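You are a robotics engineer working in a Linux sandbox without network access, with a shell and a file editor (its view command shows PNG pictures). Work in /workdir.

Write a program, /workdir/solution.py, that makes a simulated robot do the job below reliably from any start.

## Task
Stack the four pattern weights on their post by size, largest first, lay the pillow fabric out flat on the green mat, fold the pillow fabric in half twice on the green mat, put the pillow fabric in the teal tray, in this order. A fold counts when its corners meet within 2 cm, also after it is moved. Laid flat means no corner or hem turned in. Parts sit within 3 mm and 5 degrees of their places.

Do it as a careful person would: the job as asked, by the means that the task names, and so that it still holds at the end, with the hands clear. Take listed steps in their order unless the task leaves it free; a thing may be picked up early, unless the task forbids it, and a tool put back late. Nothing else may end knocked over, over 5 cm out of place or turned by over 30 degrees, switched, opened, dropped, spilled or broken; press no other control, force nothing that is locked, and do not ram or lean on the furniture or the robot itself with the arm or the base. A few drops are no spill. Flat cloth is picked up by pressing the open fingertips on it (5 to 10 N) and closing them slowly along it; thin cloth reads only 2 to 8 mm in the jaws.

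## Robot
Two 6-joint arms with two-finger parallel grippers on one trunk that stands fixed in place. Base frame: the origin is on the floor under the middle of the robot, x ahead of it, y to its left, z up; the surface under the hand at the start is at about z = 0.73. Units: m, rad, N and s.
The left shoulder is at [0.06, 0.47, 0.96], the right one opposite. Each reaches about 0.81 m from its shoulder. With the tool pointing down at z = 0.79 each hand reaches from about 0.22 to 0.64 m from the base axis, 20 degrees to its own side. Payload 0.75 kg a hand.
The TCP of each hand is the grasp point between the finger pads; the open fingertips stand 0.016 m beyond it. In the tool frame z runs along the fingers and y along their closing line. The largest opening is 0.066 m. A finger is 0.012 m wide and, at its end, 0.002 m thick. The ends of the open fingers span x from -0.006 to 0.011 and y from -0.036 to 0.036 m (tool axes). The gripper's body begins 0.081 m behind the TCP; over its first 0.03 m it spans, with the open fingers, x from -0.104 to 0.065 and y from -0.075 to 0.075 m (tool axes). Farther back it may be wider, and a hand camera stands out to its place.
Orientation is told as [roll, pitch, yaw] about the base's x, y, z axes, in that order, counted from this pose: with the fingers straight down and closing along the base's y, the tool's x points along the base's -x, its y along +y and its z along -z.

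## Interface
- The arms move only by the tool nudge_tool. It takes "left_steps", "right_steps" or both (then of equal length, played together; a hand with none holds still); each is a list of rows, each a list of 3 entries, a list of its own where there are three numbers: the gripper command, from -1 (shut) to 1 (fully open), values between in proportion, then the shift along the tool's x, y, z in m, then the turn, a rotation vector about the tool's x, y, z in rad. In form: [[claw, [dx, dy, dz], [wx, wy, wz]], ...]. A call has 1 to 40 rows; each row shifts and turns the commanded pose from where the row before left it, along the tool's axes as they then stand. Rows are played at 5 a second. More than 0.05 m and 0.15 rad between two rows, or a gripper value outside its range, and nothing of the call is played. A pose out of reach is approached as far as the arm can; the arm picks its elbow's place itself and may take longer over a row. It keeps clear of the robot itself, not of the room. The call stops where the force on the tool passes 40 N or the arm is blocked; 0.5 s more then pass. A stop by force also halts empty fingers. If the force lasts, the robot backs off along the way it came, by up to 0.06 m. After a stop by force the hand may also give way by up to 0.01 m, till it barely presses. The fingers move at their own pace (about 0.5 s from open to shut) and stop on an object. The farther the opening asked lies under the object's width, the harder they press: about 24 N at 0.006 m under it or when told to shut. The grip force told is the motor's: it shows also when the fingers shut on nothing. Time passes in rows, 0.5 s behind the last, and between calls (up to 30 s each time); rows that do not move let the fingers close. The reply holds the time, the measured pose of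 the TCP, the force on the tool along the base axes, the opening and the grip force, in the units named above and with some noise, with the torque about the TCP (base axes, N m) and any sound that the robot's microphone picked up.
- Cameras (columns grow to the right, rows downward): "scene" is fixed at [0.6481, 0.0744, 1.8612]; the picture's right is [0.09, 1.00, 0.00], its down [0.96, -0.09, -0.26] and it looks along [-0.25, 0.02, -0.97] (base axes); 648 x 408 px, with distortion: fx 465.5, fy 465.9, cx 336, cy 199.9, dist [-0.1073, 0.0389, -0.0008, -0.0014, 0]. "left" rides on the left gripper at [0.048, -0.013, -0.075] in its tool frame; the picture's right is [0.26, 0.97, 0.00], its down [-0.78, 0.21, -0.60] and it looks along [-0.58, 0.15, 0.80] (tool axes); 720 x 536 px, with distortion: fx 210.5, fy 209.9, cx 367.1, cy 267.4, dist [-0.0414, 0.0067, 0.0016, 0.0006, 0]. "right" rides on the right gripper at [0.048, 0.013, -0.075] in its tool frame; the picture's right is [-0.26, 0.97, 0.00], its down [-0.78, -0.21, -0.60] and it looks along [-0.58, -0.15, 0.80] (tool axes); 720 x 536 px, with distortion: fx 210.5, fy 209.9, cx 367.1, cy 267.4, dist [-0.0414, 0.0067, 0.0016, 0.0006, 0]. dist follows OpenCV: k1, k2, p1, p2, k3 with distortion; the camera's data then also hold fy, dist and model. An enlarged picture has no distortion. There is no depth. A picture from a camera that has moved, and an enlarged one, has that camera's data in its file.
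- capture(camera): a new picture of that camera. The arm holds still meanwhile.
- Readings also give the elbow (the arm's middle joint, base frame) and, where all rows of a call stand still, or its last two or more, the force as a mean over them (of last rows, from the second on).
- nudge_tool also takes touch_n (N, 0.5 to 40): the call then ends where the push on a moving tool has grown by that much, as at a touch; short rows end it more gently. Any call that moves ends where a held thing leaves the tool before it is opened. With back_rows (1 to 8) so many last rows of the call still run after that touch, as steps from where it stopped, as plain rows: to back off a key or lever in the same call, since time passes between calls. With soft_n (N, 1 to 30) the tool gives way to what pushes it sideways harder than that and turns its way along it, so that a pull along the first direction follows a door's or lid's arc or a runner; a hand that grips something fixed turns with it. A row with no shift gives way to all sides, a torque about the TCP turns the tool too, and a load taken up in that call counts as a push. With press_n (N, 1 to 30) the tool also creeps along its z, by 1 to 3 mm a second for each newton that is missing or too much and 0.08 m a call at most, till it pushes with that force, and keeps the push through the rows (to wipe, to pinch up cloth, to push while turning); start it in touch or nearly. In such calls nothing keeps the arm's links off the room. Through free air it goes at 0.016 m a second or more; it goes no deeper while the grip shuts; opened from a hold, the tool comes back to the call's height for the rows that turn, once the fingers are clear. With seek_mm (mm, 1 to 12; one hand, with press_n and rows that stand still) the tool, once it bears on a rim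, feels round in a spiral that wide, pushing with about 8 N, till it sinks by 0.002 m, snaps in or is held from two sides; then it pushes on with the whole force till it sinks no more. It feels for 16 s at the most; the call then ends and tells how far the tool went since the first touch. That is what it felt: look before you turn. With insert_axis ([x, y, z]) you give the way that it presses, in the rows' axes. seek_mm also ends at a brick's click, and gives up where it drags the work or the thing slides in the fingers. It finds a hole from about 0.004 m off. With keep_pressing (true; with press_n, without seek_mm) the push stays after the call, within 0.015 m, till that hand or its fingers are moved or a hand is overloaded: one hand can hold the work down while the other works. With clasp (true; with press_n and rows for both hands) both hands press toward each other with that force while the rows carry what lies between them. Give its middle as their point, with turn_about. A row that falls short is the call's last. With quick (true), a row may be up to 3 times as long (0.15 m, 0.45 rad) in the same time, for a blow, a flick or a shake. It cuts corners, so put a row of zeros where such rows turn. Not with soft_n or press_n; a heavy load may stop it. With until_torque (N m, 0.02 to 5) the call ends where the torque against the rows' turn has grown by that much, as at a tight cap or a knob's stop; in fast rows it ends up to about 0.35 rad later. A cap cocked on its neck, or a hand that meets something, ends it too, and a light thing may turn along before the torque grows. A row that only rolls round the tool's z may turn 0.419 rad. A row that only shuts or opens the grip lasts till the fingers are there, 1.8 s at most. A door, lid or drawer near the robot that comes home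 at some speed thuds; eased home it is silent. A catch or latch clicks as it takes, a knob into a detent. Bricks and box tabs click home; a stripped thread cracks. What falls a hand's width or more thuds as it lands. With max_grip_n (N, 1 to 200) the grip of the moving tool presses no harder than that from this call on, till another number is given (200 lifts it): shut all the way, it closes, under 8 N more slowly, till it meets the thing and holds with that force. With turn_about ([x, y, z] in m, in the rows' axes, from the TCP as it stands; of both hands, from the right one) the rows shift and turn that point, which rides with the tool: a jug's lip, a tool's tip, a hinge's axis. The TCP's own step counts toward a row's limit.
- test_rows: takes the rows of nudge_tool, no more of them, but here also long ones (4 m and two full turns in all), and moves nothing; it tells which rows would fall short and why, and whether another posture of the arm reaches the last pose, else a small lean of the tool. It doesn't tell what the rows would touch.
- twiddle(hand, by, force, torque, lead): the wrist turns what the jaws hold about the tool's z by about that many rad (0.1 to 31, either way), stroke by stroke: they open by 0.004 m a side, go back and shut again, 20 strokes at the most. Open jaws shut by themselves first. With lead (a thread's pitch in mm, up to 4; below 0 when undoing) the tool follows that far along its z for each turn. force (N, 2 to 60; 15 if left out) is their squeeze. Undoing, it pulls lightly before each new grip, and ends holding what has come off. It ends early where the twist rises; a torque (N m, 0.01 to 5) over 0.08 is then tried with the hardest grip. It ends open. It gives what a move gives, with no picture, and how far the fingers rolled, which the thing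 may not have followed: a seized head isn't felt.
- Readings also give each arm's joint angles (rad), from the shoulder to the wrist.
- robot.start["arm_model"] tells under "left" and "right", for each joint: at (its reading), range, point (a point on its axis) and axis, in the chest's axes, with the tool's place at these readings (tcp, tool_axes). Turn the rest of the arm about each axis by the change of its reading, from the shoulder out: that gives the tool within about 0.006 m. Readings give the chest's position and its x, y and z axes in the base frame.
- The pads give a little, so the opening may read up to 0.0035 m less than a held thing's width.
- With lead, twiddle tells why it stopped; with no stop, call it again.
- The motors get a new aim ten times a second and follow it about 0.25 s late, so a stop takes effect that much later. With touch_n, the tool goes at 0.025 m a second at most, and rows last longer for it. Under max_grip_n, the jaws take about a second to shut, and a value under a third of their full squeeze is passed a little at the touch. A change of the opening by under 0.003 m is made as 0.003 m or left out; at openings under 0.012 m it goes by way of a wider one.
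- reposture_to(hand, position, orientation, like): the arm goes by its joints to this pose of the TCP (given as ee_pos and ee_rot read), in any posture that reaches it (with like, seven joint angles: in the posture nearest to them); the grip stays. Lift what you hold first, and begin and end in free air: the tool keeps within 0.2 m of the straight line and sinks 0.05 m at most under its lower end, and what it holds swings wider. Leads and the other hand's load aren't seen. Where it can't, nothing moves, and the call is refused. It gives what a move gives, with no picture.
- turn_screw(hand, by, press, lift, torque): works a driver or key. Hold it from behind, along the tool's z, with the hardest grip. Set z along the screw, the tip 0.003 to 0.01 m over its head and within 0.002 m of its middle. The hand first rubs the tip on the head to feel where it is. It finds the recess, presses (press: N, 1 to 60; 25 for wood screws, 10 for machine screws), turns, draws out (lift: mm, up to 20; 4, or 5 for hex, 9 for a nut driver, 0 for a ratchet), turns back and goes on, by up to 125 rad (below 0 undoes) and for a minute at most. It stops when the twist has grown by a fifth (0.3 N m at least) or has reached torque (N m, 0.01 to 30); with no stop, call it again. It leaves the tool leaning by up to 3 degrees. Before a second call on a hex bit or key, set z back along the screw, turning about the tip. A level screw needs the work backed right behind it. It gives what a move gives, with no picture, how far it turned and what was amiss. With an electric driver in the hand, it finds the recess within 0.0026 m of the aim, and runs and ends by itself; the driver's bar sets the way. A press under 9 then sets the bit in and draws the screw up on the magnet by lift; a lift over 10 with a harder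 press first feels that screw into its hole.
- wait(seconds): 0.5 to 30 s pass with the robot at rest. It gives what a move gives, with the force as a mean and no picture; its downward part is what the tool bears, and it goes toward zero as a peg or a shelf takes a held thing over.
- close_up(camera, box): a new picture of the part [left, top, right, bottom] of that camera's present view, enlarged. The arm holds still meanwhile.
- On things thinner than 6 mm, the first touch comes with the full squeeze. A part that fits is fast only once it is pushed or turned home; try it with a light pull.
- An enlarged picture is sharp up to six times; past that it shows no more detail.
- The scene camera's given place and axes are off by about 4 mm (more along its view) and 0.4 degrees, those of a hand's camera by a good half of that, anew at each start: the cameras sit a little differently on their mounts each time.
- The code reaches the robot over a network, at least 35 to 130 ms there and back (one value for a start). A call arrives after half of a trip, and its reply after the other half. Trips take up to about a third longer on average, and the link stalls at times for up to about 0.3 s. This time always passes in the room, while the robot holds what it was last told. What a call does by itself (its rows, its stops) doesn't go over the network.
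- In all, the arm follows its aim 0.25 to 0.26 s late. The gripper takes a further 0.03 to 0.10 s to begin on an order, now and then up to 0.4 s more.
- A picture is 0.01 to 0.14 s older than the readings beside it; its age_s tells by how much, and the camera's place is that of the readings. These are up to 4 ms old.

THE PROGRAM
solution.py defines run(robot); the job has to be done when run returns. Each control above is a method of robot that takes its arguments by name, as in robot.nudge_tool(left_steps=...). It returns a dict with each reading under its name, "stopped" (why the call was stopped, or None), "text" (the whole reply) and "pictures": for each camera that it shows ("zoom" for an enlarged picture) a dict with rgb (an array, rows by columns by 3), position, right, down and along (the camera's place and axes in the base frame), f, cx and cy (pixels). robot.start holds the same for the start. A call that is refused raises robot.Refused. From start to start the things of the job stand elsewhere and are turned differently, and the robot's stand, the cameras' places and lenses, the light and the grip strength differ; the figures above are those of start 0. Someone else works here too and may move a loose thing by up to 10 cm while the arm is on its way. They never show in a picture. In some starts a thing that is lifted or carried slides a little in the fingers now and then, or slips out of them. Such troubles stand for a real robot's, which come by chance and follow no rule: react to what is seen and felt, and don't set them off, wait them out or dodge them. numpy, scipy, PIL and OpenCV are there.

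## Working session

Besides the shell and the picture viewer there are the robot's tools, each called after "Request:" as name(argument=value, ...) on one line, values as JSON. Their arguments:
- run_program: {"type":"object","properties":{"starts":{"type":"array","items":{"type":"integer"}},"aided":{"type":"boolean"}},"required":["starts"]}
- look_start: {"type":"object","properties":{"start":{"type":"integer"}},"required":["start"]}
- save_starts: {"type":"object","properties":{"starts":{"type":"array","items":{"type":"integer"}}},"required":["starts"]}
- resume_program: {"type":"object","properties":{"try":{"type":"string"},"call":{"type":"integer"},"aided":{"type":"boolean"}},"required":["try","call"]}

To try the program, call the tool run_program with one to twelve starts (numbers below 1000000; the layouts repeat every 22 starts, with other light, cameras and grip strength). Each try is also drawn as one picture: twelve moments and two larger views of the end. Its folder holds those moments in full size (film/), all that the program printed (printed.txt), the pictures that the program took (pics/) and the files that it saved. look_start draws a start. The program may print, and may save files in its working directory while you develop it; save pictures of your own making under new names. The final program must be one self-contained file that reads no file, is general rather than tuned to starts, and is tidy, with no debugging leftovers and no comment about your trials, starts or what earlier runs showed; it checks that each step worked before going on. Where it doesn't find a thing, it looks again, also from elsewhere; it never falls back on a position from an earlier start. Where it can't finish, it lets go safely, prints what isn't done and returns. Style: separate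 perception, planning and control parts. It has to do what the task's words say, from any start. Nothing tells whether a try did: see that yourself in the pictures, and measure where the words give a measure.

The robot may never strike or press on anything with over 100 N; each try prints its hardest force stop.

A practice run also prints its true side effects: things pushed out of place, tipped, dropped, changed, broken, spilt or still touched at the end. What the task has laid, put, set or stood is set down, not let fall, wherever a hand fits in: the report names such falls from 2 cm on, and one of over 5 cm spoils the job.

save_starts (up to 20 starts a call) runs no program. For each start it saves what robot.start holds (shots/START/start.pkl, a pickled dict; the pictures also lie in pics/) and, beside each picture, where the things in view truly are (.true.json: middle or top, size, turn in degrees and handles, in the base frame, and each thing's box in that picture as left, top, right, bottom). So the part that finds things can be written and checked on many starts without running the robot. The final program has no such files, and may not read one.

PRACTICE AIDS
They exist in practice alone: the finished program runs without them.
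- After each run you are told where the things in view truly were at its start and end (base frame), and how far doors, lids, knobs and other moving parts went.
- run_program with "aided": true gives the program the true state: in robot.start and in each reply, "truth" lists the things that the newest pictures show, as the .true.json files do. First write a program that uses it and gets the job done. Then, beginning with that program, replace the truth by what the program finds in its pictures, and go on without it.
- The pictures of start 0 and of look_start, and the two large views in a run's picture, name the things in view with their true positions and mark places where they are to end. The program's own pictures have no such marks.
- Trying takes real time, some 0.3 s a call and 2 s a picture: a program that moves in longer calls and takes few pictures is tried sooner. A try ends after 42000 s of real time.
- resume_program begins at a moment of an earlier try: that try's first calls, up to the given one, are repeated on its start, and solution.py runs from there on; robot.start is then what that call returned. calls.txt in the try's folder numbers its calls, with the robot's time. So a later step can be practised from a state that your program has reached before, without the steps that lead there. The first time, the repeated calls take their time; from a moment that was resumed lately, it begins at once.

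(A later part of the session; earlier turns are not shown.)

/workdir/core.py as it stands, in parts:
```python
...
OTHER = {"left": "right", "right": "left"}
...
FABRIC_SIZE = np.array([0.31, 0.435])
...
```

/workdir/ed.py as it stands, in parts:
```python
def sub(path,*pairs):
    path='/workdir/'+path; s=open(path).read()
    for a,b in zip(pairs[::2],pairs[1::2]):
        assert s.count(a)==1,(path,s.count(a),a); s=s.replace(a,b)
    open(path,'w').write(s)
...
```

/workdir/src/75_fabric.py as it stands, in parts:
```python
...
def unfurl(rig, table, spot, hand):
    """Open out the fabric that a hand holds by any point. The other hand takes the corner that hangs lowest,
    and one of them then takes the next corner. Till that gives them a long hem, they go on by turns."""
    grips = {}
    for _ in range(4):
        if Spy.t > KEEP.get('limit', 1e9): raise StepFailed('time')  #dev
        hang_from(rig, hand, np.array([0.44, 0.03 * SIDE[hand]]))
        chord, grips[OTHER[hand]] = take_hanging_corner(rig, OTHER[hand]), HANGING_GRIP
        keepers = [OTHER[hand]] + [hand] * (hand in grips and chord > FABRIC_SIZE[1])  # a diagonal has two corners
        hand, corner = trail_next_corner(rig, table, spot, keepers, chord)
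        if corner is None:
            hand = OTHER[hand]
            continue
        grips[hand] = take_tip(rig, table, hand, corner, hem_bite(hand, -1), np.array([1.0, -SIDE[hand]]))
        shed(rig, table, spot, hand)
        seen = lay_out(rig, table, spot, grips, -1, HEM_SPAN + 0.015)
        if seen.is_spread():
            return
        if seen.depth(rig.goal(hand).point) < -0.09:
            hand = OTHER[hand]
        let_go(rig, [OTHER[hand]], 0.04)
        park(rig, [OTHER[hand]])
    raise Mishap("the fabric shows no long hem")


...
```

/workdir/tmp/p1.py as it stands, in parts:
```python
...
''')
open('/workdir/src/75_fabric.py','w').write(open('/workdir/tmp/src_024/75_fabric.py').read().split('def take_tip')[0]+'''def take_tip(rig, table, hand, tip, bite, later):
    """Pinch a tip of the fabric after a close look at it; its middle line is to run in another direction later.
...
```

```bash
cd /workdir; cat > tmp/ed1.py <<'E'
import sys; sys.path.insert(0,'/workdir')
from ed import *
sub('src/75_fabric.py','keepers = [OTHER[hand]] + [hand] * (hand in grips and chord > FABRIC_SIZE[1])  # a diagonal has two corners',
 'on_diagonal = hand in grips and chord > FABRIC_SIZE[1]\n        keepers = [OTHER[hand], hand] if on_diagonal else [OTHER[hand]]')
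E
python3 tmp/ed1.py; bash tmp/nt.sh 150
```

```text
== 150_start45
44 Pl0.0019|57 tip [316,295,198,160][-3,4,3]|57 22|61 Pr0.0019|67 296 l2:137 r0:19 r c1:1|77 Pl0.0022|84 dis 0 c3:3 c2:4|96 GAPS [431, 313, 438, 285, 539, 516]|96 xooo 18 18|96 rub 0 True|109 GAPS [418, 312, 436, 292, 538, 508]|109 xooo 18 14|109 relay 1|115 STOP (right hand): LT|116 Pr0.0022|126 Pl0.0022|132 dis 0 c0:3 c1:2|134 STOP (left hand): LT|146 GAPS [437, 308, 421, 294, 535, 513]|146 oooo 11 -2|146 stretch 1 3|156 GAPS [438, 311, 431, 310, 537, 531]|156 oooo 7 3|156 FLAT 220 -1.0|156 P |159 axis 0.76 0 -0.04|160 axis 0.76 2 -0.04|162 STOP (left hand): LT|164 Pl0.0019|165 Pr0.0019|176 FOLD[31,-438,4][35,-430,3]|176 size [15,17] 1.036|176 ends [[0.96, 22.0, 11.0], [0.96, 6.0, 10.0]]|182 right 0-3[-14,5,1]1-2[-6,2,-1]|186 FOLD[-431,-2,5][-423,-5,3]|186 size [17,6] 1.022|187 near [14,-5,-1]|192 Pl0.0052|193 Pr0.0026|200 STOP (left hand): LT|202 STOP (left hand): LT|203 Pl0.0022|207 end [509,16]|211 [-53,1,18] [-49,6,31]|213 [-83,12,17] [-59,3,38]|215 [-16,0,27] [-5,2,9]|224 FOLD[10,[2,-2,8],[-5,2,1],[4,-1,1],[-1,2,2]]|224 size [8,10] 1.025|224 beyond [[-2,1],[-1,-1],[0,-2]] [[0,-3],[7,1],[-2,-2],[3,1]]|235 FOLD[11,[-3,-2,8],[2,5,1],[0,-4,1],[2,2,2]]|235 size [8,12] 1.037|239 ruck [0.87, 2.0, -4.0, 0.0]|239 fit 0.92 [ 7.  -0.   0.3]|239 gap 12 [4,-4,12] true 11 [[2,-4,8],[8,2,1],[-1,-1,1],[5,2,2]]|249 FOLD[10,[-6,-2,3],[2,5,1],[1,-3,1],[2,0,2]]|249 size [9,10] 1.042|253 ruck [0.86, 0.0, -1.0, 0.0]|253 fit 0.93 [4.3 0.2 0. ]|253 gap 9 [2,-1,10] true 11 [[0,-1,3],[6,8,1],[-2,6,1],[1,7,2]]|262 Pl0.0037|271 FOLD[20,[-7,3,21],[5,-3,5],[2,-5,5],[1,5,8]]|271 size [15,6] 1.039|271 in 5|275 ruck [0.89, 14.0, -15.0, 0.0]|275 fit 0.92 [8.7 0.1 0.5]|275 gap 23 [12,-12,21] true 21 [[8,-10,21],[2,2,5],[0,-1,5],[10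,-2,8]]|275 MISHAP the fabric's corners have parted in the tray|286 Pl0.0019|298 tip [-3,415,464,155][-11,4,4]|298 72|307 tip [60,409,454,142][-3,6,1]|307 49|316 tip [61,401,445,130][5,2,2]|316 10|320 Pr0.0015|326 421 l0:88 r2:28 r None|341 tip [473,235,14,341][3,5,0]|341 -36|350 tip [484,241,11,351][2,5,0]|350 -15|354 Pl0.0019|356 Traceback (most recent call last):|    put_fabric_away(rig,table,[]); log('DONE',round(Spy.t))|TypeError: can't multiply sequence by non-int of type 'numpy.bool'|
== 150_start46
44 Pl0.0024|57 tip [354,295,170,219][1,6,2]|57 -14|61 Pr0.002|67 337 l2:158 r0:20 r c1:1|76 STOP (left hand): LT|78 Pl0.002|87 dis 0 c3:2 c2:2|100 GAPS [426, 297, 439, 304, 542, 511]|100 oooo 7 13|100 stretch 1 3|110 GAPS [422, 304, 434, 306, 525, 527]|110 oooo 13 -3|110 stretch 0 3|120 GAPS [432, 304, 427, 307, 527, 528]|120 oooo 7 0|120 FLAT 165 -1.0|120 P |123 axis 0.82 -2 -0.08|124 axis 0.76 0 -0.04|126 STOP (left hand): LT|128 Pl0.0022|129 Pr0.0022|140 FOLD[50,-434,0][47,-438,4]|140 size [20,11] 1.046|140 ends [[0.97, 17.0, 11.0], [0.98, 9.0, 10.0]]|146 right 0-3[-7,3,-3]1-2[-10,7,0]|150 FOLD[-435,-4,0][-438,0,3]|150 size [18,12] 1.043|151 near [-7,3,-3]|156 Pl0.0064|157 Pr0.0024|166 Pl0.0033|170 end [504,1]|172 [-47,-2,47] [-55,-10,17]|174 [-40,-7,54] [-76,-16,17]|176 [12,-5,1] [-35,-19,19]|186 FOLD[37,[-22,-12,13],[0,7,1],[10,2,1],[12,2,2]]|186 size [18,6] 1.089|186 beyond [[-8,9],[-7,7],[27,-8]] [[24,-8],[3,11],[-8,6],[-9,6]]|186 MISHAP the strip's end has fallen beyond the other one|197 Pr0.0029|209 tip [108,224,236,118][41,75,-33]|209 -76|218 tip [117,222,218,128][-11,90,-51]|218 -31|222 Pl0.002|228 258 l1:86 r3:158 l None|243 tip [387,57,67,377][-30,17,8]|243 88|252 tip [419,63,85,405][99,25,-14]|252 87|261 tip [390,40,68,375]None|270 tip [379,31,67,371][-46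,-43,11]|270 -87|274 Pr0.0|285 tip [405,62,76,386][61,23,-1]|285 88|289 Pr0.0|300 tip [377,36,68,373][-49,-40,7]|300 -87|304 Pr0.0|307 MISHAP no corner of the fabric hangs free|322 STOP (right hand): LT|323 Pr0.0011|329 tip [547,538,547,547]None|331 tip [547,538,547,547]None|333 tip [547,538,547,547]None|335 tip [547,538,547,547]None|337 tip [547,538,547,547]None|339 tip [547,538,547,547]None|340 MISHAP no corner of the fabric hangs free|355 Pl0.0033|367 tip [33,345,321,66][3,-7,3]|367 80|376 tip [66,353,334,95][-10,3,8]|376 -90|385 tip [39,347,322,72][3,-7,0]|385 85|394 tip [70,354,334,97][-6,1,6]|394 -70|398 Pr0.0011|409 tip [43,353,327,71][7,-8,-1]|409 57|413 Pr0.0|424 tip [64,358,337,92][-3,-9,0]|424 34|428 Pr0.0|431 MISHAP no corner of the fabric hangs free|446 STOP (right hand): LT|447 Pr0.0022|460 tip [447,211,29,334][-15,3,4]|460 58|469 tip [464,225,6,349][-7,8,5]|469 35|473 Pl0.0018|476 STOP (right hand): LT|477 STOP (right hand): LT|481 STOP (right hand): LT|484 445 l0:27 r2:39 l None|501 tip [10,344,463,235][6,-2,11]|501 -41|510 tip [5,350,471,242][11,0,11]|510 -36|514 Pr0.0031|516 Traceback (most recent call last):|    put_fabric_away(rig,table,[]); log('DONE',round(Spy.t))|TypeError: can't multiply sequence by non-int of type 'numpy.bool'|
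== 150_start47
44 Pl0.002|57 tip [328,286,174,203][5,5,0]|57 -38|66 tip [330,284,170,199][2,8,1]|66 -16|70 Pr0.0017|76 315 l3:138 r0:19 r c1:103|85 STOP (left hand): LT|87 Pl0.002|96 dis 60 c3:2 c2:6|109 GAPS [409, 245, 415, 306, 500, 488]|109 xoox 14 -20|109 relay 1|115 Pr0.002|123 Pl0.0024|129 dis 0 c0:2 c1:2|140 GAPS [435, 305, 428, 301, 538, 516]|140 oooo 7 2|140 stretch 1 3|150 GAPS [431, 309, 429, 310, 531, 528]|150 oooo 9 7|150 FLAT 200 -1.0|150 P |153 axis 0.83 -1 -0.04|154 axis 0.8 0 -0.04|157 Pl0.002|158 Pr0.002|167 FOLD[-3,-440,-3][-2,-433,-6]|167 size [18,15] 1.041|167 ends [[0.93, 20.0, 11.0], [0.94, 7.0, 11.0]]|173 right 0-3[-10,4,0]1-2[-5,5,-3]|177 FOLD[-434,6,-4][-429,7,-7]|177 size [17,16] 1.042|178 near [-10,4,0]|182 Pl0.0037|183 Pr0.0027|187 end [501,9]|189 [-50,8,45] [-58,-3,15]|191 [-40,17,51] [-62,18,42]|193 [-2,3,3] [-25,0,15]|203 FOLD[27,[-17,-2,11],[4,1,3],[10,-4,7],[3,4,7]]|203 size [19,20] 1.113|203 beyond [[-8,4],[-6,2],[-6,2]] [[21,2],[0,6],[-6,1],[1,9]]|214 FOLD[28,[-4,18,12],[3,-4,4],[-2,-10,7],[4,-2,7]]|214 size [19,21] 1.123|218 ruck [0.85, 26.0, -2.0, 0.0]|218 fit 0.93 [ 9.5 -0.1 -0. ]|218 gap 29 [28,-5,8] true 29 [[30,-4,12],[8,3,4],[2,-2,7],[10,4,7]]|229 FOLD[16,[-3,4,16],[4,0,2],[-1,-6,5],[1,1,7]]|229 size [15,12] 1.083|233 ruck [0.84, 7.0, -4.0, 0.0]|233 fit 0.94 [ 7.2 -0.2  0.7]|233 gap 19 [9,-4,17] true 16 [[12,-4,16],[8,3,2],[2,-2,5],[9,0,7]]|237 STOP (right hand): LT|246 FOLD[11,[-4,2,9],[5,1,2],[0,-5,4],[-1,1,6]]|246 size [16,11] 1.091|250 ruck [0.82, 9.0, -8.0, 0.05]|250 fit 0.95 [5.9 0.  0. ]|250 gap 13 [8,-8,7] true 11 [[9,-7,9],[8,2,2],[2,-4,4],[8,-4,6]]|261 FOLD[10,[-4,1,7],[5,2,2],[0,-5,3],[-1,1,6]]|261 size [15,12] 1.092|265 ruck [0.83, 8.0, -5.0, 0.0]|265 fit 0.95 [11.5 -0.3 -0. ]|265 gap 11 [7,-7,5] true 10 [[7,-6,7],[8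,3,2],[1,-2,3],[7,-3,6]]|275 Pl0.0037|284 FOLD[15,[-5,4,14],[7,-2,7],[1,-7,9],[-3,4,10]]|284 size [16,7] 1.089|284 in 10|288 ruck [0.84, 12.0, -8.0, 0.05]|288 fit 0.95 [10.7 -0.1  0.3]|288 gap 17 [11,-8,15] true 15 [[12,-6,14],[7,6,7],[1,1,9],[12,-4,10]]|288 DONE 416|
== 150_start48
44 Pl0.0021|57 tip [354,304,172,215][1,4,2]|57 -29|61 Pr0.001|72 tip [353,304,170,212][0,7,26]|72 -33|76 Pr0.0018|82 316 l2:150 r0:42 r c1:2|92 Pl0.0021|99 dis 0 c3:2 c2:3|111 GAPS [407, 310, 435, 304, 537, 505]|111 xooo 23 -2|111 rub 0 True|123 GAPS [420, 311, 438, 304, 545, 510]|123 oooo 18 -4|123 stretch 1 3|133 GAPS [435, 309, 437, 309, 538, 532]|133 oooo 11 -14|133 relay -1|139 Pr0.0021|146 STOP (left hand): LT|148 Pl0.0024|154 STOP (right hand): LT|157 dis 0 c3:2 c2:2|170 GAPS [419, 298, 438, 304, 529, 518]|170 oooo 8 20|170 stretch 0 3|181 GAPS [434, 301, 437, 307, 537, 525]|181 oooo 6 16|181 stretch 1 3|191 GAPS [430, 309, 437, 310, 535, 531]|191 oooo 9 16|191 FLAT 254 -1.0|191 P |194 axis 0.87 -1 -0.04|195 axis 0.76 0 0.0|198 Pl0.0021|199 Pr0.0021|208 FOLD[30,-434,-3][49,-431,0]|208 size [12,14] 1.037|208 ends [[0.97, 25.0, 11.0], [0.44, 17.0, 8.0]]|208 MISHAP the fabric's corners do not meet|218 Pl0.0021|230 tip [427,98,69,380][-14,-7,2]|230 63|233 STOP (left hand): LT|241 tip [442,97,51,403][-13,12,3]|241 -60|251 tip [433,96,47,393][-4,7,1]|251 -84|260 tip [420,96,76,364][0,2,2]|260 33|264 Pr0.0018|270 405 l2:88 r0:23 r None|285 tip [15,350,395,253]None|294 tip [9,366,411,260][168,-29,-27]|294 82|303 tip [9,360,409,261]None|312 tip [10,359,410,251][-6,-25,-11]|312 79|316 Pl0.0018|318 Traceback (most recent call last):|    put_fabric_away(rig,table,[]); log('DONE',round(Spy.t))|TypeError: can't multiply sequence by non-int of type 'numpy.bool'|
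== 150_start49
44 Pl0.0022|57 tip [326,291,176,201][7,5,2]|57 26|61 Pr0.0017|67 308 l3:130 r0:22 r c1:2|77 Pl0.0024|84 dis 30 c3:14 c2:2|96 GAPS [428, 308, 421, 279, 541, 490]|96 xxoo 15 9|96 rub 0 True|107 GAPS [414, 309, 418, 289, 540, 483]|107 oxoo 21 11|107 rub 1 True|119 GAPS [430, 307, 418, 285, 530, 504]|119 oxoo 10 -17|119 relay -1|125 Pr0.0024|133 STOP (left hand): LT|134 Pl0.0022|142 dis 30 c3:13 c2:3|153 GAPS [429, 305, 421, 296, 542, 498]|153 oxoo 8 13|153 rub 1 True|165 GAPS [427, 308, 418, 292, 522, 515]|165 oooo 15 12|165 stretch 1 3|176 GAPS [430, 310, 434, 302, 527, 531]|176 oooo 9 10|176 FLAT 248 -1.0|176 P |179 axis 0.87 0 -0.04|180 axis 0.89 -3 -0.04|183 Pl0.0019|184 Pr0.0022|193 FOLD[81,-433,0][75,-425,0]|193 size [20,12] 1.041|193 ends [[0.98, 17.0, 11.0], [0.97, 8.0, 10.0]]|199 right 0-3[-15,-1,-1]1-2[-7,6,0]|203 FOLD[-423,-9,0][-415,-2,1]|203 size [16,0] 1.026|204 near [-15,-1,-1]|209 Pl0.0137|210 Pr0.0026|219 Pl0.0038|223 end [506,15]|225 [-45,7,47] [-52,-7,17]|227 [-46,7,56] [-59,-15,34]|229 [1,-2,12] [-18,-16,13]|238 FOLD[31,[-17,-10,14],[2,6,1],[10,0,1],[4,4,13]]|238 size [19,8] 1.097|238 beyond [[-2,2],[-1,0],[1,0]] [[26,-11],[7,6],[-1,-1],[5,3]]|249 FOLD[32,[-13,16,13],[6,-2,1],[2,-10,1],[4,-3,13]]|249 size [16,13] 1.091|253 ruck [0.84, 22.0, -20.0, 0.15]|253 fit 0.93 [ 7.3 -0.2  0.7]|253 gap 35 [28,-13,17] true 32 [[28,-13,13],[8,4,1],[1,-1,1],[7,2,13]]|265 FOLD[18,[-8,1,14],[5,4,1],[0,-5,1],[2,0,12]]|265 size [14,10] 1.068|269 ruck [0.85, 5.0, -11.0, 0.1]|269 fit 0.93 [ 5.6  0.3 -0.3]|269 gap 12 [4,-10,6] true 19 [[7,-9,14],[8,5,1],[0,-2,1],[4,1,12]]|281 FOLD[18,[-8,2,14],[6,4,1],[0,-5,1],[2,0,12]]|281 size [14,10] 1.07|285 ruck [0.84, 5.0, -12.0, 0.1]|285 fit 0.92 [ 7.9 -0.1 -0.1]|285 gap 12 [4,-10,3] true 18 [[8,-7,14],[8,6,1],[0,-1,1],[5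,1,12]]|294 Pl0.0036|303 FOLD[17,[-6,5,16],[5,-2,5],[0,-7,5],[2,3,15]]|303 size [13,-2] 1.021|303 in 10|307 ruck [0.84, -5.0, 2.0, 0.05]|307 fit 0.93 [ 7.8  0.3 -0.3]|307 gap 15 [10,-7,9] true 17 [[13,-7,16],[5,4,5],[1,-1,5],[10,1,15]]|307 DONE 454|
== 150_start50
44 Pl0.0026|57 tip [335,267,149,212][-2,2,3]|57 -16|61 Pr0.0017|67 320 l2:129 r0:21 r c1:13|77 STOP (left hand): LT|78 Pl0.002|87 dis 0 c3:2 c2:2|99 GAPS [402, 309, 434, 271, 535, 481]|99 xooo 30 -5|99 relay 1|105 Pr0.0023|112 STOP (left hand): LT|114 Pl0.002|122 dis 0 c0:1 c1:2|136 GAPS [434, 308, 432, 309, 545, 518]|136 oooo 7 6|136 stretch 1 3|146 GAPS [433, 308, 433, 310, 538, 528]|146 oooo 8 7|146 FLAT 203 -1.0|146 P |149 axis 0.82 -2 0.0|150 axis 0.76 0 -0.04|153 Pl0.002|154 Pr0.002|163 FOLD[44,-435,-2][43,-433,-4]|163 size [18,13] 1.049|163 ends [[0.97, 18.0, 11.0], [0.98, 8.0, 10.0]]|169 right 0-3[-10,6,-1]1-2[-8,7,-3]|173 FOLD[-436,-3,-2][-434,-2,-4]|173 size [17,15] 1.05|174 near [-10,6,-1]|179 Pl0.0043|180 Pr0.0023|184 end [514,-10]|186 [-46,1,41] [-56,-2,15]|188 [-46,7,43] [-69,3,29]|190 [-13,-2,7] [-35,-5,19]|200 FOLD[28,[-12,0,16],[6,2,2],[14,-4,5],[-8,1,8]]|200 size [13,17] 1.108|200 beyond [[0,1],[2,-1],[2,-1]] [[27,2],[8,5],[1,-1],[22,3]]|211 FOLD[29,[0,13,16],[3,-7,2],[-5,-14,5],[2,7,7]]|211 size [16,16] 1.101|215 ruck [0.84, 25.0, -2.0, 0.05]|215 fit 0.89 [6.  0.1 0. ]|215 gap 27 [26,2,8] true 30 [[28,0,16],[8,5,2],[1,-3,5],[22,3,7]]|227 FOLD[23,[0,6,18],[3,-5,2],[-4,-12,5],[0,11,5]]|227 size [12,18] 1.085|231 ruck [0.81, 16.0, 3.0, 0.0]|231 fit 0.9 [ 4.3 -0.1  0.7]|231 gap 26 [19,4,17] true 23 [[19,2,18],[9,5,2],[1,-1,5],[24,1,5]]|243 FOLD[26,[-1,7,18],[4,-6,2],[-3,-14,5],[0,12,5]]|243 size [13,18] 1.084|247 ruck [0.8, 17.0, 1.0, 0.0]|247 fit 0.9 [ 3.9 -0.1  0.8]|247 gap 27 [20,2,18] true 26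 [[21,0,18],[8,6,2],[0,-1,5],[26,1,5]]|259 FOLD[26,[0,5,18],[4,-4,2],[-2,-13,5],[0,13,5]]|259 size [11,19] 1.073|263 ruck [0.83, 13.0, -1.0, 0.05]|263 fit 0.9 [1.  0.1 0.7]|263 gap 23 [16,2,17] true 26 [[19,1,18],[10,5,2],[1,-1,5],[27,1,5]]|263 MISHAP the fabric's corners do not meet|274 Pl0.0023|276 STOP (left hand): LT|288 tip [-32,391,390,-23][-82,9,-48]|288 80|297 tip [-9,386,399,-6][56,111,-25]|297 -89|306 tip [-31,393,390,-22][-66,55,-47]|306 88|315 tip [-10,386,398,-6][44,105,-25]|315 86|319 Pr0.0017|325 401 l3:25 r1:55 r None|340 tip [402,41,167,440][1,-5,2]|340 -43|349 tip [410,32,177,453][3,-7,0]|349 -54|358 tip [430,37,162,464][7,-6,1]|358 -85|367 tip [400,37,175,443]None|376 tip [415,37,181,457][2,-6,2]|376 -61|380 Pl0.0|391 tip [432,44,160,466][1,-5,1]|391 -48|395 Pl0.0013|397 Traceback (most recent call last):|    put_fabric_away(rig,table,[]); log('DONE',round(Spy.t))|TypeError: can't multiply sequence by non-int of type 'numpy.bool'|
== 150_start51
44 Pl0.0023|57 tip [356,295,168,207][1,4,3]|57 4|61 Pr0.0016|67 335 l2:133 r0:19 r c1:1|77 STOP (left hand): LT|78 Pl0.0022|87 dis 0 c3:3 c2:4|99 GAPS [419, 308, 437, 304, 543, 508]|99 oooo 16 22|99 stretch 1 3|109 GAPS [432, 310, 436, 308, 536, 530]|109 oooo 12 14|109 FLAT 145 -1.0|109 P |112 axis 0.79 0 -0.04|113 axis 0.75 -1 -0.04|116 Pl0.0022|117 Pr0.0022|126 FOLD[28,-438,0][29,-440,2]|126 size [18,14] 1.044|126 ends [[0.99, 18.0, 11.0], [0.98, 8.0, 10.0]]|132 right 0-3[-9,4,-1]1-2[-11,4,0]|136 FOLD[-437,8,0][-439,8,1]|136 size [21,15] 1.061|137 near [-9,4,-1]|141 Pl0.0038|142 Pr0.0025|146 end [503,-3]|148 [-39,9,49] [-51,7,20]|150 [-43,9,47] [-59,12,29]|152 [-2,4,2] [-22,8,20]|162 FOLD[27,[-11,6,15],[1,-1,1],[10,-7,2],[-1,3,3]]|162 size [18,14] 1.112|162 beyond [[0,0],[0,0],[2,-1]] [[22,10],[10,3],[0,-3],[12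,7]]|173 FOLD[27,[4,12,15],[0,-2,1],[-6,-10,2],[2,0,3]]|173 size [17,16] 1.102|177 ruck [0.81, 21.0, 4.0, 0.0]|177 fit 0.96 [ 8.1 -0.2  0.6]|177 gap 27 [21,8,15] true 27 [[24,6,15],[11,2,1],[2,-3,2],[13,5,3]]|188 FOLD[20,[5,1,16],[-1,3,1],[-6,-7,1],[2,4,3]]|188 size [14,12] 1.077|192 ruck [0.77, 8.0, 9.0, -0.05]|192 fit 0.94 [ 7.7  0.1 -0.1]|192 gap 13 [5,10,8] true 20 [[10,8,16],[11,2,1],[1,-3,1],[13,5,3]]|203 FOLD[17,[2,2,16],[0,3,1],[-4,-7,2],[2,3,3]]|203 size [15,13] 1.079|207 ruck [0.81, 9.0, 4.0, 0.0]|207 fit 0.95 [ 4.5 -0.   0.5]|207 gap 18 [9,6,15] true 18 [[11,4,16],[12,3,1],[2,-2,2],[12,5,3]]|218 FOLD[18,[2,2,16],[0,2,1],[-5,-8,2],[3,2,3]]|218 size [15,12] 1.08|222 ruck [0.81, 9.0, 3.0, 0.0]|222 fit 0.94 [ 5.9  0.2 -0.1]|222 gap 11 [6,6,8] true 19 [[11,4,16],[11,2,1],[1,-3,2],[11,5,3]]|232 Pl0.0052|241 FOLD[53,[-16,29,24],[8,-14,5],[2,-18,6],[6,2,7]]|241 size [29,1] 1.07|241 in 2|245 ruck [0.63, 23.0, -19.0, 0.0]|245 fit 0.89 [11.1 -0.2  0.6]|245 gap 51 [42,-25,19] true 53 [[47,-20,24],[6,8,5],[2,1,6],[22,4,7]]|245 MISHAP the fabric's corners have parted in the tray|256 Pl0.0027|268 tip [50,443,432,52][-7,-11,0]|268 -90|277 tip [206,469,414,8][24,-9,7]|277 -34|281 Pr0.0|292 tip [203,462,407,-13][-40,10,12]|292 -69|295 STOP (left hand): LT|303 tip [196,478,428,34][-4,-3,6]|303 -55|307 Pr0.0|319 tip [206,473,420,25][-11,1,3]|319 -60|323 Pr0.0|334 tip [206,476,426,41][21,12,2]|334 9|338 Pr0.0016|344 459 l2:450 r1:54 r None|359 tip [344,-28,221,446][-6,-2,19]|359 -7|363 Pl0.0018|365 Traceback (most recent call last):|    put_fabric_away(rig,table,[]); log('DONE',round(Spy.t))|TypeError: can't multiply sequence by non-int of type 'numpy.bool'|
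== 150_start52
44 Pl0.0024|57 tip [344,289,172,205][7,3,2]|57 42|66 tip [341,287,171,197][0,6,0]|66 -18|70 Pr0.0014|76 333 l2:127 r0:18 r c1:2|86 Pl0.0022|93 dis 30 c3:13 c2:2|105 GAPS [413, 311, 420, 288, 540, 484]|105 xxoo 17 16|105 rub 0 True|119 GAPS [412, 311, 421, 291, 543, 482]|119 oxoo 22 14|119 rub 1 True|130 GAPS [426, 311, 422, 297, 524, 520]|130 oooo 12 -6|130 stretch 1 3|140 GAPS [424, 310, 431, 302, 525, 527]|140 oooo 12 -10|140 stretch 0 2|151 GAPS [432, 311, 435, 305, 538, 526]|151 oooo 10 -12|151 relay -1|157 Pr0.0022|165 Pl0.0024|171 dis 0 c3:3 c2:2|173 STOP (right hand): LT|185 GAPS [419, 308, 437, 306, 538, 515]|185 oooo 12 24|185 stretch 1 3|195 GAPS [431, 312, 435, 306, 535, 529]|195 oooo 8 15|195 FLAT 276 -1.0|195 P |198 axis 0.82 -1 -0.04|199 axis 0.76 -2 0.0|201 STOP (left hand): LT|203 Pl0.0021|204 Pr0.0021|215 FOLD[11,-433,-1][12,-434,0]|215 size [15,8] 1.039|215 ends [[0.98, 18.0, 11.0], [0.96, 8.0, 10.0]]|221 right 0-3[-8,2,0]1-2[-9,3,1]|225 FOLD[-425,-9,-1][-426,-8,0]|225 size [17,2] 1.026|226 near [-8,2,0]|231 Pl0.0048|232 Pr0.0027|236 end [495,-11]|238 [-57,13,27] [-60,4,16]|240 [-80,22,24] [-82,15,17]|242 [9,13,12] [-19,4,19]|252 FOLD[25,[-14,-1,11],[-2,-3,1],[9,-7,1],[8,10,13]]|252 size [18,5] 1.067|252 beyond [[-2,2],[-1,0],[-1,0]] [[21,3],[9,2],[-2,-2],[0,15]]|263 FOLD[25,[-4,13,11],[-3,2,1],[-5,-10,1],[11,-6,13]]|263 size [19,6] 1.066|267 ruck [0.54, 23.0, -6.0, 0.2]|267 MISHAP the packet's corners do not lie open on each other|277 Pr0.0029|289 tip [2,213,29,-8][92,-2,-44]|289 45|298 tip [0,219,30,-7][46,-49,-40]|298 -53|307 tip [3,213,33,-6][73,10,-42]|307 70|316 tip [-3,223,28,-8][27,-64,-38]|316 -69|320 Pl0.0018|326 247 l1:29 r0:17 l None|341 tip [336,4,237,415][1,-5,0]|341 42|350 tip [336,-19,246,416][3,-4,0]|350 10|354 Pr0.0018|356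 Traceback (most recent call last):|    put_fabric_away(rig,table,[]); log('DONE',round(Spy.t))|TypeError: can't multiply sequence by non-int of type 'numpy.bool'|
== 150_start53
44 Pl0.0023|57 tip [344,274,160,217][-5,5,17]|57 29|61 Pr0.0017|67 309 l2:126 r0:31 r None|82 tip [24,327,462,238][2,1,3]|82 63|91 tip [20,343,480,252][-13,-2,5]|91 17|95 Pl0.0017|97 Traceback (most recent call last):|    put_fabric_away(rig,table,[]); log('DONE',round(Spy.t))|TypeError: can't multiply sequence by non-int of type 'numpy.bool'|
== 150_start54
44 Pl0.0023|57 tip [355,303,177,209][3,7,0]|57 -26|61 Pr0.0018|67 331 l2:159 r0:34 r c1:2|76 STOP (left hand): LT|77 STOP (left hand): LT|79 Pl0.0023|88 dis 0 c3:2 c2:3|100 GAPS [419, 308, 437, 304, 541, 510]|100 oooo 9 -14|100 stretch 1 3|110 GAPS [428, 311, 437, 307, 534, 529]|110 oooo 10 -15|110 relay -1|116 Pr0.0022|123 STOP (left hand): LT|125 Pl0.0024|133 dis 0 c3:2 c2:2|144 GAPS [424, 309, 438, 308, 537, 522]|144 oooo 8 4|144 stretch 1 3|154 GAPS [426, 310, 438, 310, 534, 528]|154 oooo 9 5|154 stretch 0 3|165 GAPS [434, 310, 433, 311, 538, 528]|165 oooo 7 3|165 FLAT 235 -1.0|165 P |168 axis 0.82 -2 -0.04|169 axis 0.79 0 0.0|171 STOP (right hand): LT|172 STOP (left hand): LT|174 Pl0.0019|175 Pr0.002|186 FOLD[2,-436,0][0,-439,5]|186 size [19,12] 1.054|186 ends [[0.98, 17.0, 11.0], [0.97, 9.0, 10.0]]|192 right 0-3[-8,1,-4]1-2[-11,4,0]|196 FOLD[-434,-14,0][-437,-11,4]|196 size [20,12] 1.049|197 near [-8,1,-4]|201 STOP (left hand): the force on the tool passed its limit at 47 N (the readings are from after the stop)|202 Pl0.0034|203 Pr0.0025|207 end [525,13]|211 [-40,3,49] [-51,-4,18]|213 [-22,10,55] [-52,9,43]|215 [15,4,1] [-4,3,20]|225 FOLD[17,[-4,2,15],[-7,0,1],[2,-6,1],[8,3,2]]|225 size [20,5] 1.075|225 beyond [[-6,13],[0,2],[1,1]] [[5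,9],[8,7],[-1,1],[-7,10]]|236 FOLD[17,[2,4,15],[0,7,1],[-6,-3,1],[4,-8,2]]|236 size [20,3] 1.061|240 ruck [0.86, -1.0, 9.0, 0.0]|240 fit 0.93 [ 8.3 -0.4  0.7]|240 gap 17 [12,0,14] true 18 [[10,-2,15],[13,-3,1],[4,-9,1],[-2,1,2]]|250 FOLD[15,[1,2,7],[0,8,1],[-5,-2,1],[3,-8,2]]|250 size [20,3] 1.061|254 ruck [0.84, -2.0, 8.0, 0.0]|254 fit 0.9 [ 6.3 -0.1 -0.1]|254 gap 11 [8,-1,2] true 15 [[8,-2,7],[13,-2,1],[3,-8,1],[-3,0,2]]|265 FOLD[14,[2,-1,4],[1,8,1],[-5,-2,1],[1,-6,2]]|265 size [18,4] 1.047|269 ruck [0.85, -2.0, 4.0, 0.0]|269 fit 0.93 [16.7 -0.3 -0.3]|269 gap 8 [4,2,2] true 14 [[3,1,4],[12,1,1],[3,-6,1],[-2,0,2]]|279 Pl0.0086|294 Pl0.0034|303 FOLD[24,[-2,12,15],[4,-8,5],[-4,-10,5],[1,6,8]]|303 size [13,14] 1.082|303 in 11|307 ruck [0.84, 24.0, -1.0, 0.1]|307 fit 0.95 [10.1 -0.   0.4]|307 gap 25 [22,2,18] true 24 [[20,-1,15],[0,4,5],[-2,-4,5],[14,1,8]]|307 MISHAP the fabric's corners have parted in the tray|316 STOP (left hand): LT|318 Pl0.0024|331 tip [6,421,486,197][8,0,0]|331 -38|340 tip [5,418,488,196][2,7,0]|340 29|344 Pr0.0014|350 470 l0:62 r2:24 r None|365 tip [474,236,9,348][-12,1,4]|365 59|374 tip [483,244,2,361][-9,2,3]|374 69|383 tip [486,253,1,360][-2,1,1]|383 -42|387 Pl0.0017|389 Traceback (most recent call last):|    put_fabric_away(rig,table,[]); log('DONE',round(Spy.t))|TypeError: can't multiply sequence by non-int of type 'numpy.bool'|
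== 150_start55
44 Pl0.0024|57 tip [344,292,175,205][2,8,3]|57 32|61 Pr0.0015|67 325 l2:141 r0:26 r c1:2|77 Pl0.0022|84 dis 0 c3:2 c2:2|96 GAPS [413, 309, 435, 308, 543, 504]|96 oooo 15 16|96 stretch 1 3|106 GAPS [422, 308, 431, 308, 527, 525]|106 oooo 13 2|106 stretch 0 3|117 GAPS [434, 307, 424, 309, 530, 526]|117 oooo 9 5|117 stretch 1 2|127 GAPS [424, 307, 435, 307, 530, 526]|127 oooo 13 -3|127 FLAT 174 -1.0|127 P |130 axis 0.84 -1 -0.04|131 axis 0.77 -1 -0.08|134 Pl0.002|135 Pr0.002|144 FOLD[87,-429,0][82,-431,5]|144 size [18,13] 1.05|144 ends [[0.97, 16.0, 11.0], [0.97, 9.0, 10.0]]|150 right 0-3[-6,-1,-5]1-2[-10,5,0]|154 FOLD[-427,-5,0][-431,1,5]|154 size [23,13] 1.052|155 near [-6,-1,-5]|160 Pl0.0024|161 Pr0.0024|165 end [510,-16]|167 [-46,18,28] [-49,7,17]|169 [-11,37,14] [-23,30,44]|171 [-11,34,14] [-8,24,24]|181 FOLD[44,[-5,12,22],[2,-12,1],[10,-18,1],[-8,20,15]]|181 size [21,19] 1.09|181 beyond [[-1,1],[0,0],[2,-1]] [[17,28],[8,4],[0,-1],[20,36]]|192 FOLD[43,[12,7,18],[-11,-5,1],[-16,-15,2],[16,12,15]]|192 size [20,18] 1.085|196 ruck [0.81, 9.0, 27.0, -0.15]|196 fit 0.91 [19.9 -0.2 -0.3]|196 gap 36 [14,32,8] true 44 [[16,30,18],[8,5,1],[-1,-1,2],[20,35,15]]|207 FOLD[37,[12,6,18],[-10,-2,1],[-14,-12,2],[14,10,13]]|207 size [13,19] 1.067|211 ruck [0.83, 5.0, 30.0, -0.15]|211 fit 0.92 [ 6.5  0.2 -0.1]|211 gap 31 [9,29,8] true 37 [[11,27,18],[8,4,1],[-1,-2,2],[15,30,13]]|222 FOLD[37,[11,7,17],[-10,-3,1],[-14,-13,2],[13,10,13]]|222 size [14,18] 1.067|226 ruck [0.83, 5.0, 30.0, -0.15]|226 fit 0.91 [11.1 -0.  -0.2]|226 gap 32 [9,30,7] true 37 [[12,28,17],[7,5,1],[-2,-1,2],[15,30,13]]|237 FOLD[37,[11,6,17],[-10,-4,1],[-13,-14,2],[13,10,13]]|237 size [13,18] 1.066|241 ruck [0.82, 7.0, 29.0, -0.15]|241 fit 0.87 [ 9.3  0.1 -0.2]|241 gap 32 [10,30,7] true 37 [[13,27,17],[8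,4,1],[-1,-1,2],[16,30,13]]|241 MISHAP the fabric's corners do not meet|251 Pr0.0036|263 tip [-16,227,-4,-16][76,-37,-21]|263 53|272 tip [-17,233,-10,-13][-6,-36,-14]|272 84|281 tip [-16,229,-3,-15][20,9,-17]|281 -73|290 tip [-13,247,-32,-11][158,-16,-25]|290 -83|294 Pl0.0024|300 288 l1:43 r3:18 l c0:39|310 Pr0.0019|317 dis 131 c0:59 c2:0|331 tip [171,423,399,38][6,-3,1]|331 67|340 tip [176,431,411,48][-1,1,11]|340 -88|349 tip [174,428,407,34][4,0,0]|349 -84|358 tip [163,434,415,37][1,0,0]|358 90|362 Pl0.0|373 tip [173,426,405,30][-1,2,0]|373 -84|377 Pl0.0019|379 Traceback (most recent call last):|    put_fabric_away(rig,table,[]); log('DONE',round(Spy.t))|TypeError: can't multiply sequence by non-int of type 'numpy.bool'|
== 150_start56
44 Pl0.0022|57 tip [345,291,177,209][7,4,1]|57 -34|66 tip [343,291,174,209][4,6,1]|66 -42|75 tip [343,282,166,217][4,5,1]|75 -33|79 Pr0.0022|85 326 l3:158 r0:19 r c1:2|95 Pl0.0024|102 dis 0 c3:2 c2:3|114 GAPS [427, 305, 439, 294, 541, 512]|114 xooo 12 0|114 rub 0 True|125 GAPS [416, 309, 438, 288, 542, 498]|125 xooo 19 -8|125 relay 1|131 Pr0.0031|139 Pl0.0023|145 dis 0 c0:2 c1:2|159 GAPS [436, 310, 432, 304, 547, 517]|159 oooo 9 14|159 stretch 1 3|170 GAPS [434, 309, 429, 307, 531, 529]|170 oooo 10 13|170 FLAT 226 -1.0|170 P |173 axis 0.78 -1 -0.04|174 axis 0.74 1 -0.08|177 Pl0.002|178 Pr0.002|187 FOLD[39,-435,8][37,-433,3]|187 size [18,11] 1.044|187 ends [[0.97, 17.0, 11.0], [0.97, 9.0, 10.0]]|193 right 0-3[-11,6,3]1-2[-8,6,-1]|197 FOLD[-434,-9,7][-431,-9,3]|197 size [28,18] 1.063|198 near [11,-6,-3]|203 Pl0.0023|204 Pr0.0025|208 end [548,-13]|210 [-54,12,25] [-45,10,47]|212 [-88,30,22] [-77,17,41]|214 [-18,3,22] [-5,-3,0]|224 FOLD[15,[-6,-2,12],[-1,7,1],[5,-1,2],[1,-5,3]]|224 size [21,6] 1.097|224 beyond [[-2,2],[3,-5],[4,-6]] [[10,-3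],[6,7],[-1,-1],[3,-5]]|235 FOLD[15,[-3,6,12],[7,2,1],[0,-6,2],[-4,-2,3]]|235 size [20,9] 1.098|239 ruck [0.87, 12.0, -5.0, 0.05]|239 fit 0.91 [5.4 0.  0.3]|239 gap 18 [13,-1,13] true 15 [[12,-3,12],[7,7,1],[1,-1,2],[5,-5,3]]|250 FOLD[12,[-1,0,10],[7,4,1],[0,-4,2],[-5,0,3]]|250 size [19,9] 1.088|254 ruck [0.87, 6.0, -3.0, 0.05]|254 fit 0.91 [ 5.9 -0.   0.3]|254 gap 14 [6,0,13] true 13 [[5,-2,10],[8,6,1],[0,-2,2],[6,-6,3]]|258 STOP (right hand): LT|267 FOLD[12,[-2,0,2],[7,4,0],[1,-4,1],[-5,0,1]]|267 size [20,8] 1.089|271 ruck [0.87, 6.0, -5.0, 0.05]|271 fit 0.91 [5.9 0.  0.1]|271 gap 10 [5,-3,9] true 13 [[4,-3,2],[7,6,0],[0,-1,1],[5,-6,1]]|280 Pl0.0042|289 FOLD[17,[-6,4,13],[8,-2,5],[1,-6,7],[-4,2,7]]|289 size [16,4] 1.061|289 in 9|293 ruck [0.86, 15.0, -11.0, 0.1]|293 fit 0.92 [11.2 -0.   0.3]|293 gap 18 [12,-6,17] true 17 [[10,-8,13],[4,6,5],[0,-1,7],[8,-6,7]]|293 DONE 420|
```

```bash
cd /workdir && cat tmp/pk.py; cat tmp/hv.py; cat tmp/carry.py; cat src/55_hands.py
```

```text
import sys; sys.path.insert(0,'/workdir')
from ld import *
# pk.py cols R run:start:n ...  top views about the mean of the true corners
ims=[];lab=[]; cols=int(sys.argv[1]); R=float(sys.argv[2]); w=1920//cols
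for a in sys.argv[3:]:
    rr,s,ns=a.split(':'); r=os.path.basename((glob.glob(f'/workdir/runs/{rr}_start{s}')+glob.glob(f'/workdir/runs/{rr}_start{s}_*'))[0]); K=state(r)['keep']
    for v in views(r):
        if v.n in map(int,ns.split(',')):
            C=np.array(v.truth['pillow fabric']['own_corners'])+K['off']; mid=C.mean(0)[:2]+np.array(eval(os.environ.get('D','(0,0)')))
            t=TopView(v,mid,R,2*R/(w-1),0.002); im=t.rgb.copy()
            for k,c in enumerate(C):
                q=tuple(int(x) for x in ((hit_level(v.pose.point,(c-v.pose.point)[None],0.002)[0]-t.origin)/t.step)[::-1]); cv2.circle(im,q,2,(0,0,255),-1); cv2.putText(im,f'{k}',(q[0]+3,q[1]-2),0,0.45,(0,255,255),1,cv2.LINE_AA)
            ims.append(im); lab.append(f'{s}:{v.n} f{v.focal[0]:.0f}')
sheet(ims,cols,labels=lab)
import sys; sys.path.insert(0,'/workdir')
from ld import *
# hv.py NNN cols start:a-b,...  hand views (upright crop) and zoomed scene views, with true corners
ims=[];lab=[]; cols=int(sys.argv[2]); w=1920//cols; R=float(os.environ.get('R',0.13))
for a in sys.argv[3:]:
    *rr,s,ns=a.split(':'); sys.argv[1]=(rr or [sys.argv[1]])[0]; r=glob.glob(f'/workdir/runs/{sys.argv[1]}_start{s}')+glob.glob(f'/workdir/runs/{sys.argv[1]}_start{s}_*'); r=os.path.basename(r[0]); K=state(r)['keep']; V=views(r)
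    for n in ns.split(','):
        a,b=map(int,(n.split('-')*2)[:2])
        for v in V:
            if not a<=v.n<=b or (not v.hand and (v.focal[0]<560 or os.environ.get("H"))): continue
            f=v.truth.get('pillow fabric'); C=np.array(f['own_corners'])+K['off'] if f else []
            if v.hand:
                im=v.rgb.copy(); Q=[np.ravel(v.pixels(c)) for c in C]
                if np.any(v.distortion): im=im[40:340,170:570]; Q=[q-[170,40] for q in Q]
                Q=[(np.array(im.shape[1::-1])-1-q)*w/im.shape[1] for q in Q]; im=cv2.resize(im[::-1,::-1],(w,w*im.shape[0]//im.shape[1]),interpolation=cv2.INTER_CUBIC)
            else:
                mid=hit_level(v.pose.point,v.rays(np.array([v.rgb.shape[1::-1]])/2))[0]; span=min(R*2,abs(v.pose.point[2]-.73)*v.rgb.shape[0]/2/v.focal[0]*1.15)
                t=TopView(v,mid,span,2*span/w); im=t.rgb[w//8:-w//8-1,:w].copy(); Q=[((hit_level(v.pose.point,(c-v.pose.point)[None])[0]-t.origin)/t.step)[::-1]-[0,w//8] for c in C]
            for k,(q,c) in enumerate(zip(Q,C)):
                q=tuple(int(x) for x in np.clip(q,-999,9999)); cv2.circle(im,q,2,(0,0,255),-1); cv2.putText(im,f'{k}',(q[0]+3,q[1]-2),0,0.45,(0,255,255),1,cv2.LINE_AA)
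            ims.append(im); lab.append(f'{s}:{v.n} {(v.hand or " ")[0]}')
sheet(ims,cols,labels=lab)
import sys,re; sys.path.insert(0,'/workdir')
from ld import *
ss=lambda v:'['+','.join(f'{x:3.0f}' for x in v)+']'
for r in sum((runs(p+'_*') for p in sys.argv[1:]),[]):
    L=open(f'runs/{r}/log.txt').read().splitlines(); num=lambda l:int(l[1:].split()[0])
    ins=[num(l) for l in L if 'NOTE in ' in l]
    if not ins: continue
    V=views(r); C=lambda v:1000*np.array(v.truth['pillow fabric']['own_corners'])
    for n in ins:
        g=max(num(l) for l in L if 'NOTE gap' in l and num(l)<n)
        last=None
        for v in V:
            if g<=v.n<=n+4:
                c=C(v); cen=1000*np.array(v.truth['pillow fabric']['centre'][:2])
                row=' '.join(ss((c[k]-c[2])[[1,0,2]]) for k in (0,3,1))+' c2'+ss(c[2])
                if row!=last: print(r[4:],v.n,v.hand,row)
                last=row
def travel(rig, poses, opening=None, rest=0):
    """Go over everything on the table to above the given poses."""
    paths = {}
    for hand, pose in poses.items():
        paths[hand] = [end if end.point[2] > TABLE_Z + TRAVEL_HEIGHT else Pose(above(end.point, TRAVEL_HEIGHT), end.axes)
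                       for end in (rig.goal(hand), pose)]
    return rig.move(paths, speed=0.23, jaws=None if opening is None else dict.fromkeys(poses, opening), rest=rest)


def lead(rig, paths, **options):
    """Move hands that have the fabric; a stop on the way is a mishap."""
    if not rig.move(paths, **options):
        raise Mishap("a hand was stopped on its way")


def carry(rig, table, facings, stations, speed=0.2, rest=0):
    """Lead the hands that hold the fabric through stations."""
    lead(rig, plan_carry(rig.arms, table, facings, stations), speed=speed, rest=rest)


def press_down(rig, poses, push=PINCH_PUSH):
    """Set the fingertips of one or both hands down with a push; False if they are stopped on the way."""
    if max(rig.goal(hand).point[2] - pose.point[2] for hand, pose in poses.items()) > 0.025:
        rig.move({hand: raised(pose, 0.012) for hand, pose in poses.items()})
    touches = {hand: shifted(pose, rig.miss(hand)[:2]) for hand, pose in poses.items()}
    for again in range(4):
        aims = {hand: [touch, rig.arms[hand].pressing(touch, rig.aim[hand], push)][bool(again):] for hand, touch in touches.items()}
        if not rig.move(aims, speed=0.06):
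            return False
        where(rig, *aims)  #dev
        errors = {hand: rig.tip(hand).point[2] - touch.point[2] for hand, touch in touches.items()}
        touches = {hand: raised(touches[hand], error) for hand, error in errors.items() if abs(error) > 0.0015}
        if not touches:
            break
    return True


def sweep(rig, ends, opening):
    """Draw fingertips that bear on the fabric along the table to their ends."""
    for _ in range(2):
        rig.move({hand: shifted(rig.goal(hand), end - rig.tip(hand).point[:2]) for hand, end in ends.items()},
                 speed=0.04, jaws=dict.fromkeys(ends, opening))
        where(rig)  #dev
    [rig.hand_view(h) for h in ends if KEEP.get('peek')]  #dev


def close_along(rig, hands, shift, opening):
    """Open or shut the jaws slowly, while the hands go along the table by some shift."""
    rig.move({hand: [shifted(rig.goal(hand), share * shift) for share in np.linspace(0, 1, 9)[1:]] for hand in hands},
             jaws=dict.fromkeys(hands, opening))


def lift_off(rig, hands):
    rig.move({hand: Pose(rig.tip(hand).point + 0.07 * UP, rig.goal(hand).axes) for hand in hands}, speed=0.15)


def gather(rig, hand, pose):
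    """Take hold of the uppermost fold of a heap: a bunch of folds would tangle in the jaws."""
    for height in np.arange(0.031, 0.0, -0.008):
        rig.set_jaws({hand: HEAP_BITE.opening})
        rig.move({hand: raised(pose, height)}, speed=0.12)
        where(rig, hand); rig.hand_view(hand)  #dev
        rig.set_jaws({hand: AIR_GRIP}, rows=4)
        log('PINCHED', hand, rig.opening(hand))  #dev
        if rig.opening(hand) > 0.005:
            let_go(rig, [hand], 0.02)
            raise Mishap("the jaws have caught more than a fold")
        if rig.opening(hand) > 0.0015:
            break
    rig.move({hand: raised(pose, height + 0.03)}, speed=0.1)
    rig.hand_view(hand)  #dev


def pinch(rig, hand, pose):
    """Gather a pleat of the uppermost layer between the fingertips; tells where they were set down."""
    press_down(rig, {hand: pose})
    grip = rig.tip(hand)
    rig.set_jaws({hand: FABRIC_GRIP})
    rig.move({hand: raised(pose, 0.035)}, speed=0.1)
    log('PINCHED', hand, rig.opening(hand)); rig.hand_view(hand)  #dev
    return grip


def let_go(rig, hands, opening):
    """Open the jaws and draw the fingers straight up."""
    rig.set_jaws(dict.fromkeys(hands, opening))
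    lift_off(rig, hands)


def unpinch(rig, table, grips, corners):
    """Set the held corners of a hem down in their places.

    The hands come down toward each other, so that the loose ends trail out behind them and are not
    turned under. The opening fingers then draw the pleats out flat."""
    across = unit(corners["left"].place - corners["right"].place)
    ends = {hand: plan_release(rig.arms[hand], table, grips[hand], corners[hand]) for hand in HANDS}
    rig.move({hand: raised(shifted(end, -0.008 * SIDE[hand] * across), 0.02) for hand, end in ends.items()}, speed=0.12)
    pleats = {hand: end for hand, end in ends.items() if grips[hand] is not HANGING_GRIP}
    press_down(rig, {hand: shifted(end, -0.034 * SIDE[hand] * across) for hand, end in pleats.items()})
    for hand, end in pleats.items():
        sweep(rig, {hand: end.point[:2] + 0.003 * SIDE[hand] * across}, PLEAT_WIDTH)
    lift_off(rig, pleats)
    for hand in set(ends) - set(pleats):
        rig.move({hand: raised(ends[hand], 0.004)}, speed=0.1)
        let_go(rig, [hand], FULL_OPENING)


def unscoop(rig, hands, outward, opening):
    """Let go of a crease by drawing the outer fingers away, so that it falls outward."""
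    poses = {hand: rig.goal(hand) for hand in hands}
    rig.move({hand: Pose(point + np.copysign(opening / 2, axes[:2, 1] @ outward) * axes[:, 1], axes)
              for hand, (point, axes) in poses.items()}, 0.04, dict.fromkeys(hands, opening))
    lift_off(rig, hands)


def swivel(rig, paths, opening):
    """Turn folded fabric on the mat under the fingertips."""
    starts = {hand: path[0] for hand, path in paths.items()}
    if not (travel(rig, starts, opening) and press_down(rig, starts, 7.5)):
        raise Mishap("a hand was stopped on its way")
    rig.move({hand: [Pose(pose.point + rig.goal(hand).point - path[0].point, pose.axes) for pose in path[1:]]
              for hand, path in paths.items()}, speed=0.06)
    where(rig)  #dev
    lift_off(rig, paths)
    rig.move({hand: shifted(rig.goal(hand), -0.08 * rig.arms[hand].outward(path[-1].point)) for hand, path in paths.items()})


def rub(rig, hand, shift, starts, push=1.5):
    """Hold the fabric down with one hand, and let the other one's fingertips slide lightly over it."""
    if travel(rig, starts, STROKING_JAWS):
        press_down(rig, {OTHER[hand]: starts[OTHER[hand]]}, 11.0)
        press_down(rig, {hand: starts[hand]}, push)
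        rig.move({hand: shifted(rig.goal(hand), shift)}, speed=0.04)
        lift_off(rig, HANDS)


def stroke(rig, table, strokes, push=PINCH_PUSH):
    """Shift the fabric under the fingertips of one or both hands; a stroke tells a place and a shift."""
    plans = {hand: plan_stroke(rig.arms[hand], table, *path) for hand, path in strokes.items()}
    poses = {hand: pose for hand, (pose, _) in plans.items()}
    if max(cost for _, cost in plans.values()) < 10 and travel(rig, poses, STROKING_JAWS):
        press_down(rig, poses, push)
        sweep(rig, {hand: rig.tip(hand).point[:2] + shift for hand, (_, shift) in strokes.items()}, STROKING_JAWS)
        lift_off(rig, strokes)
```

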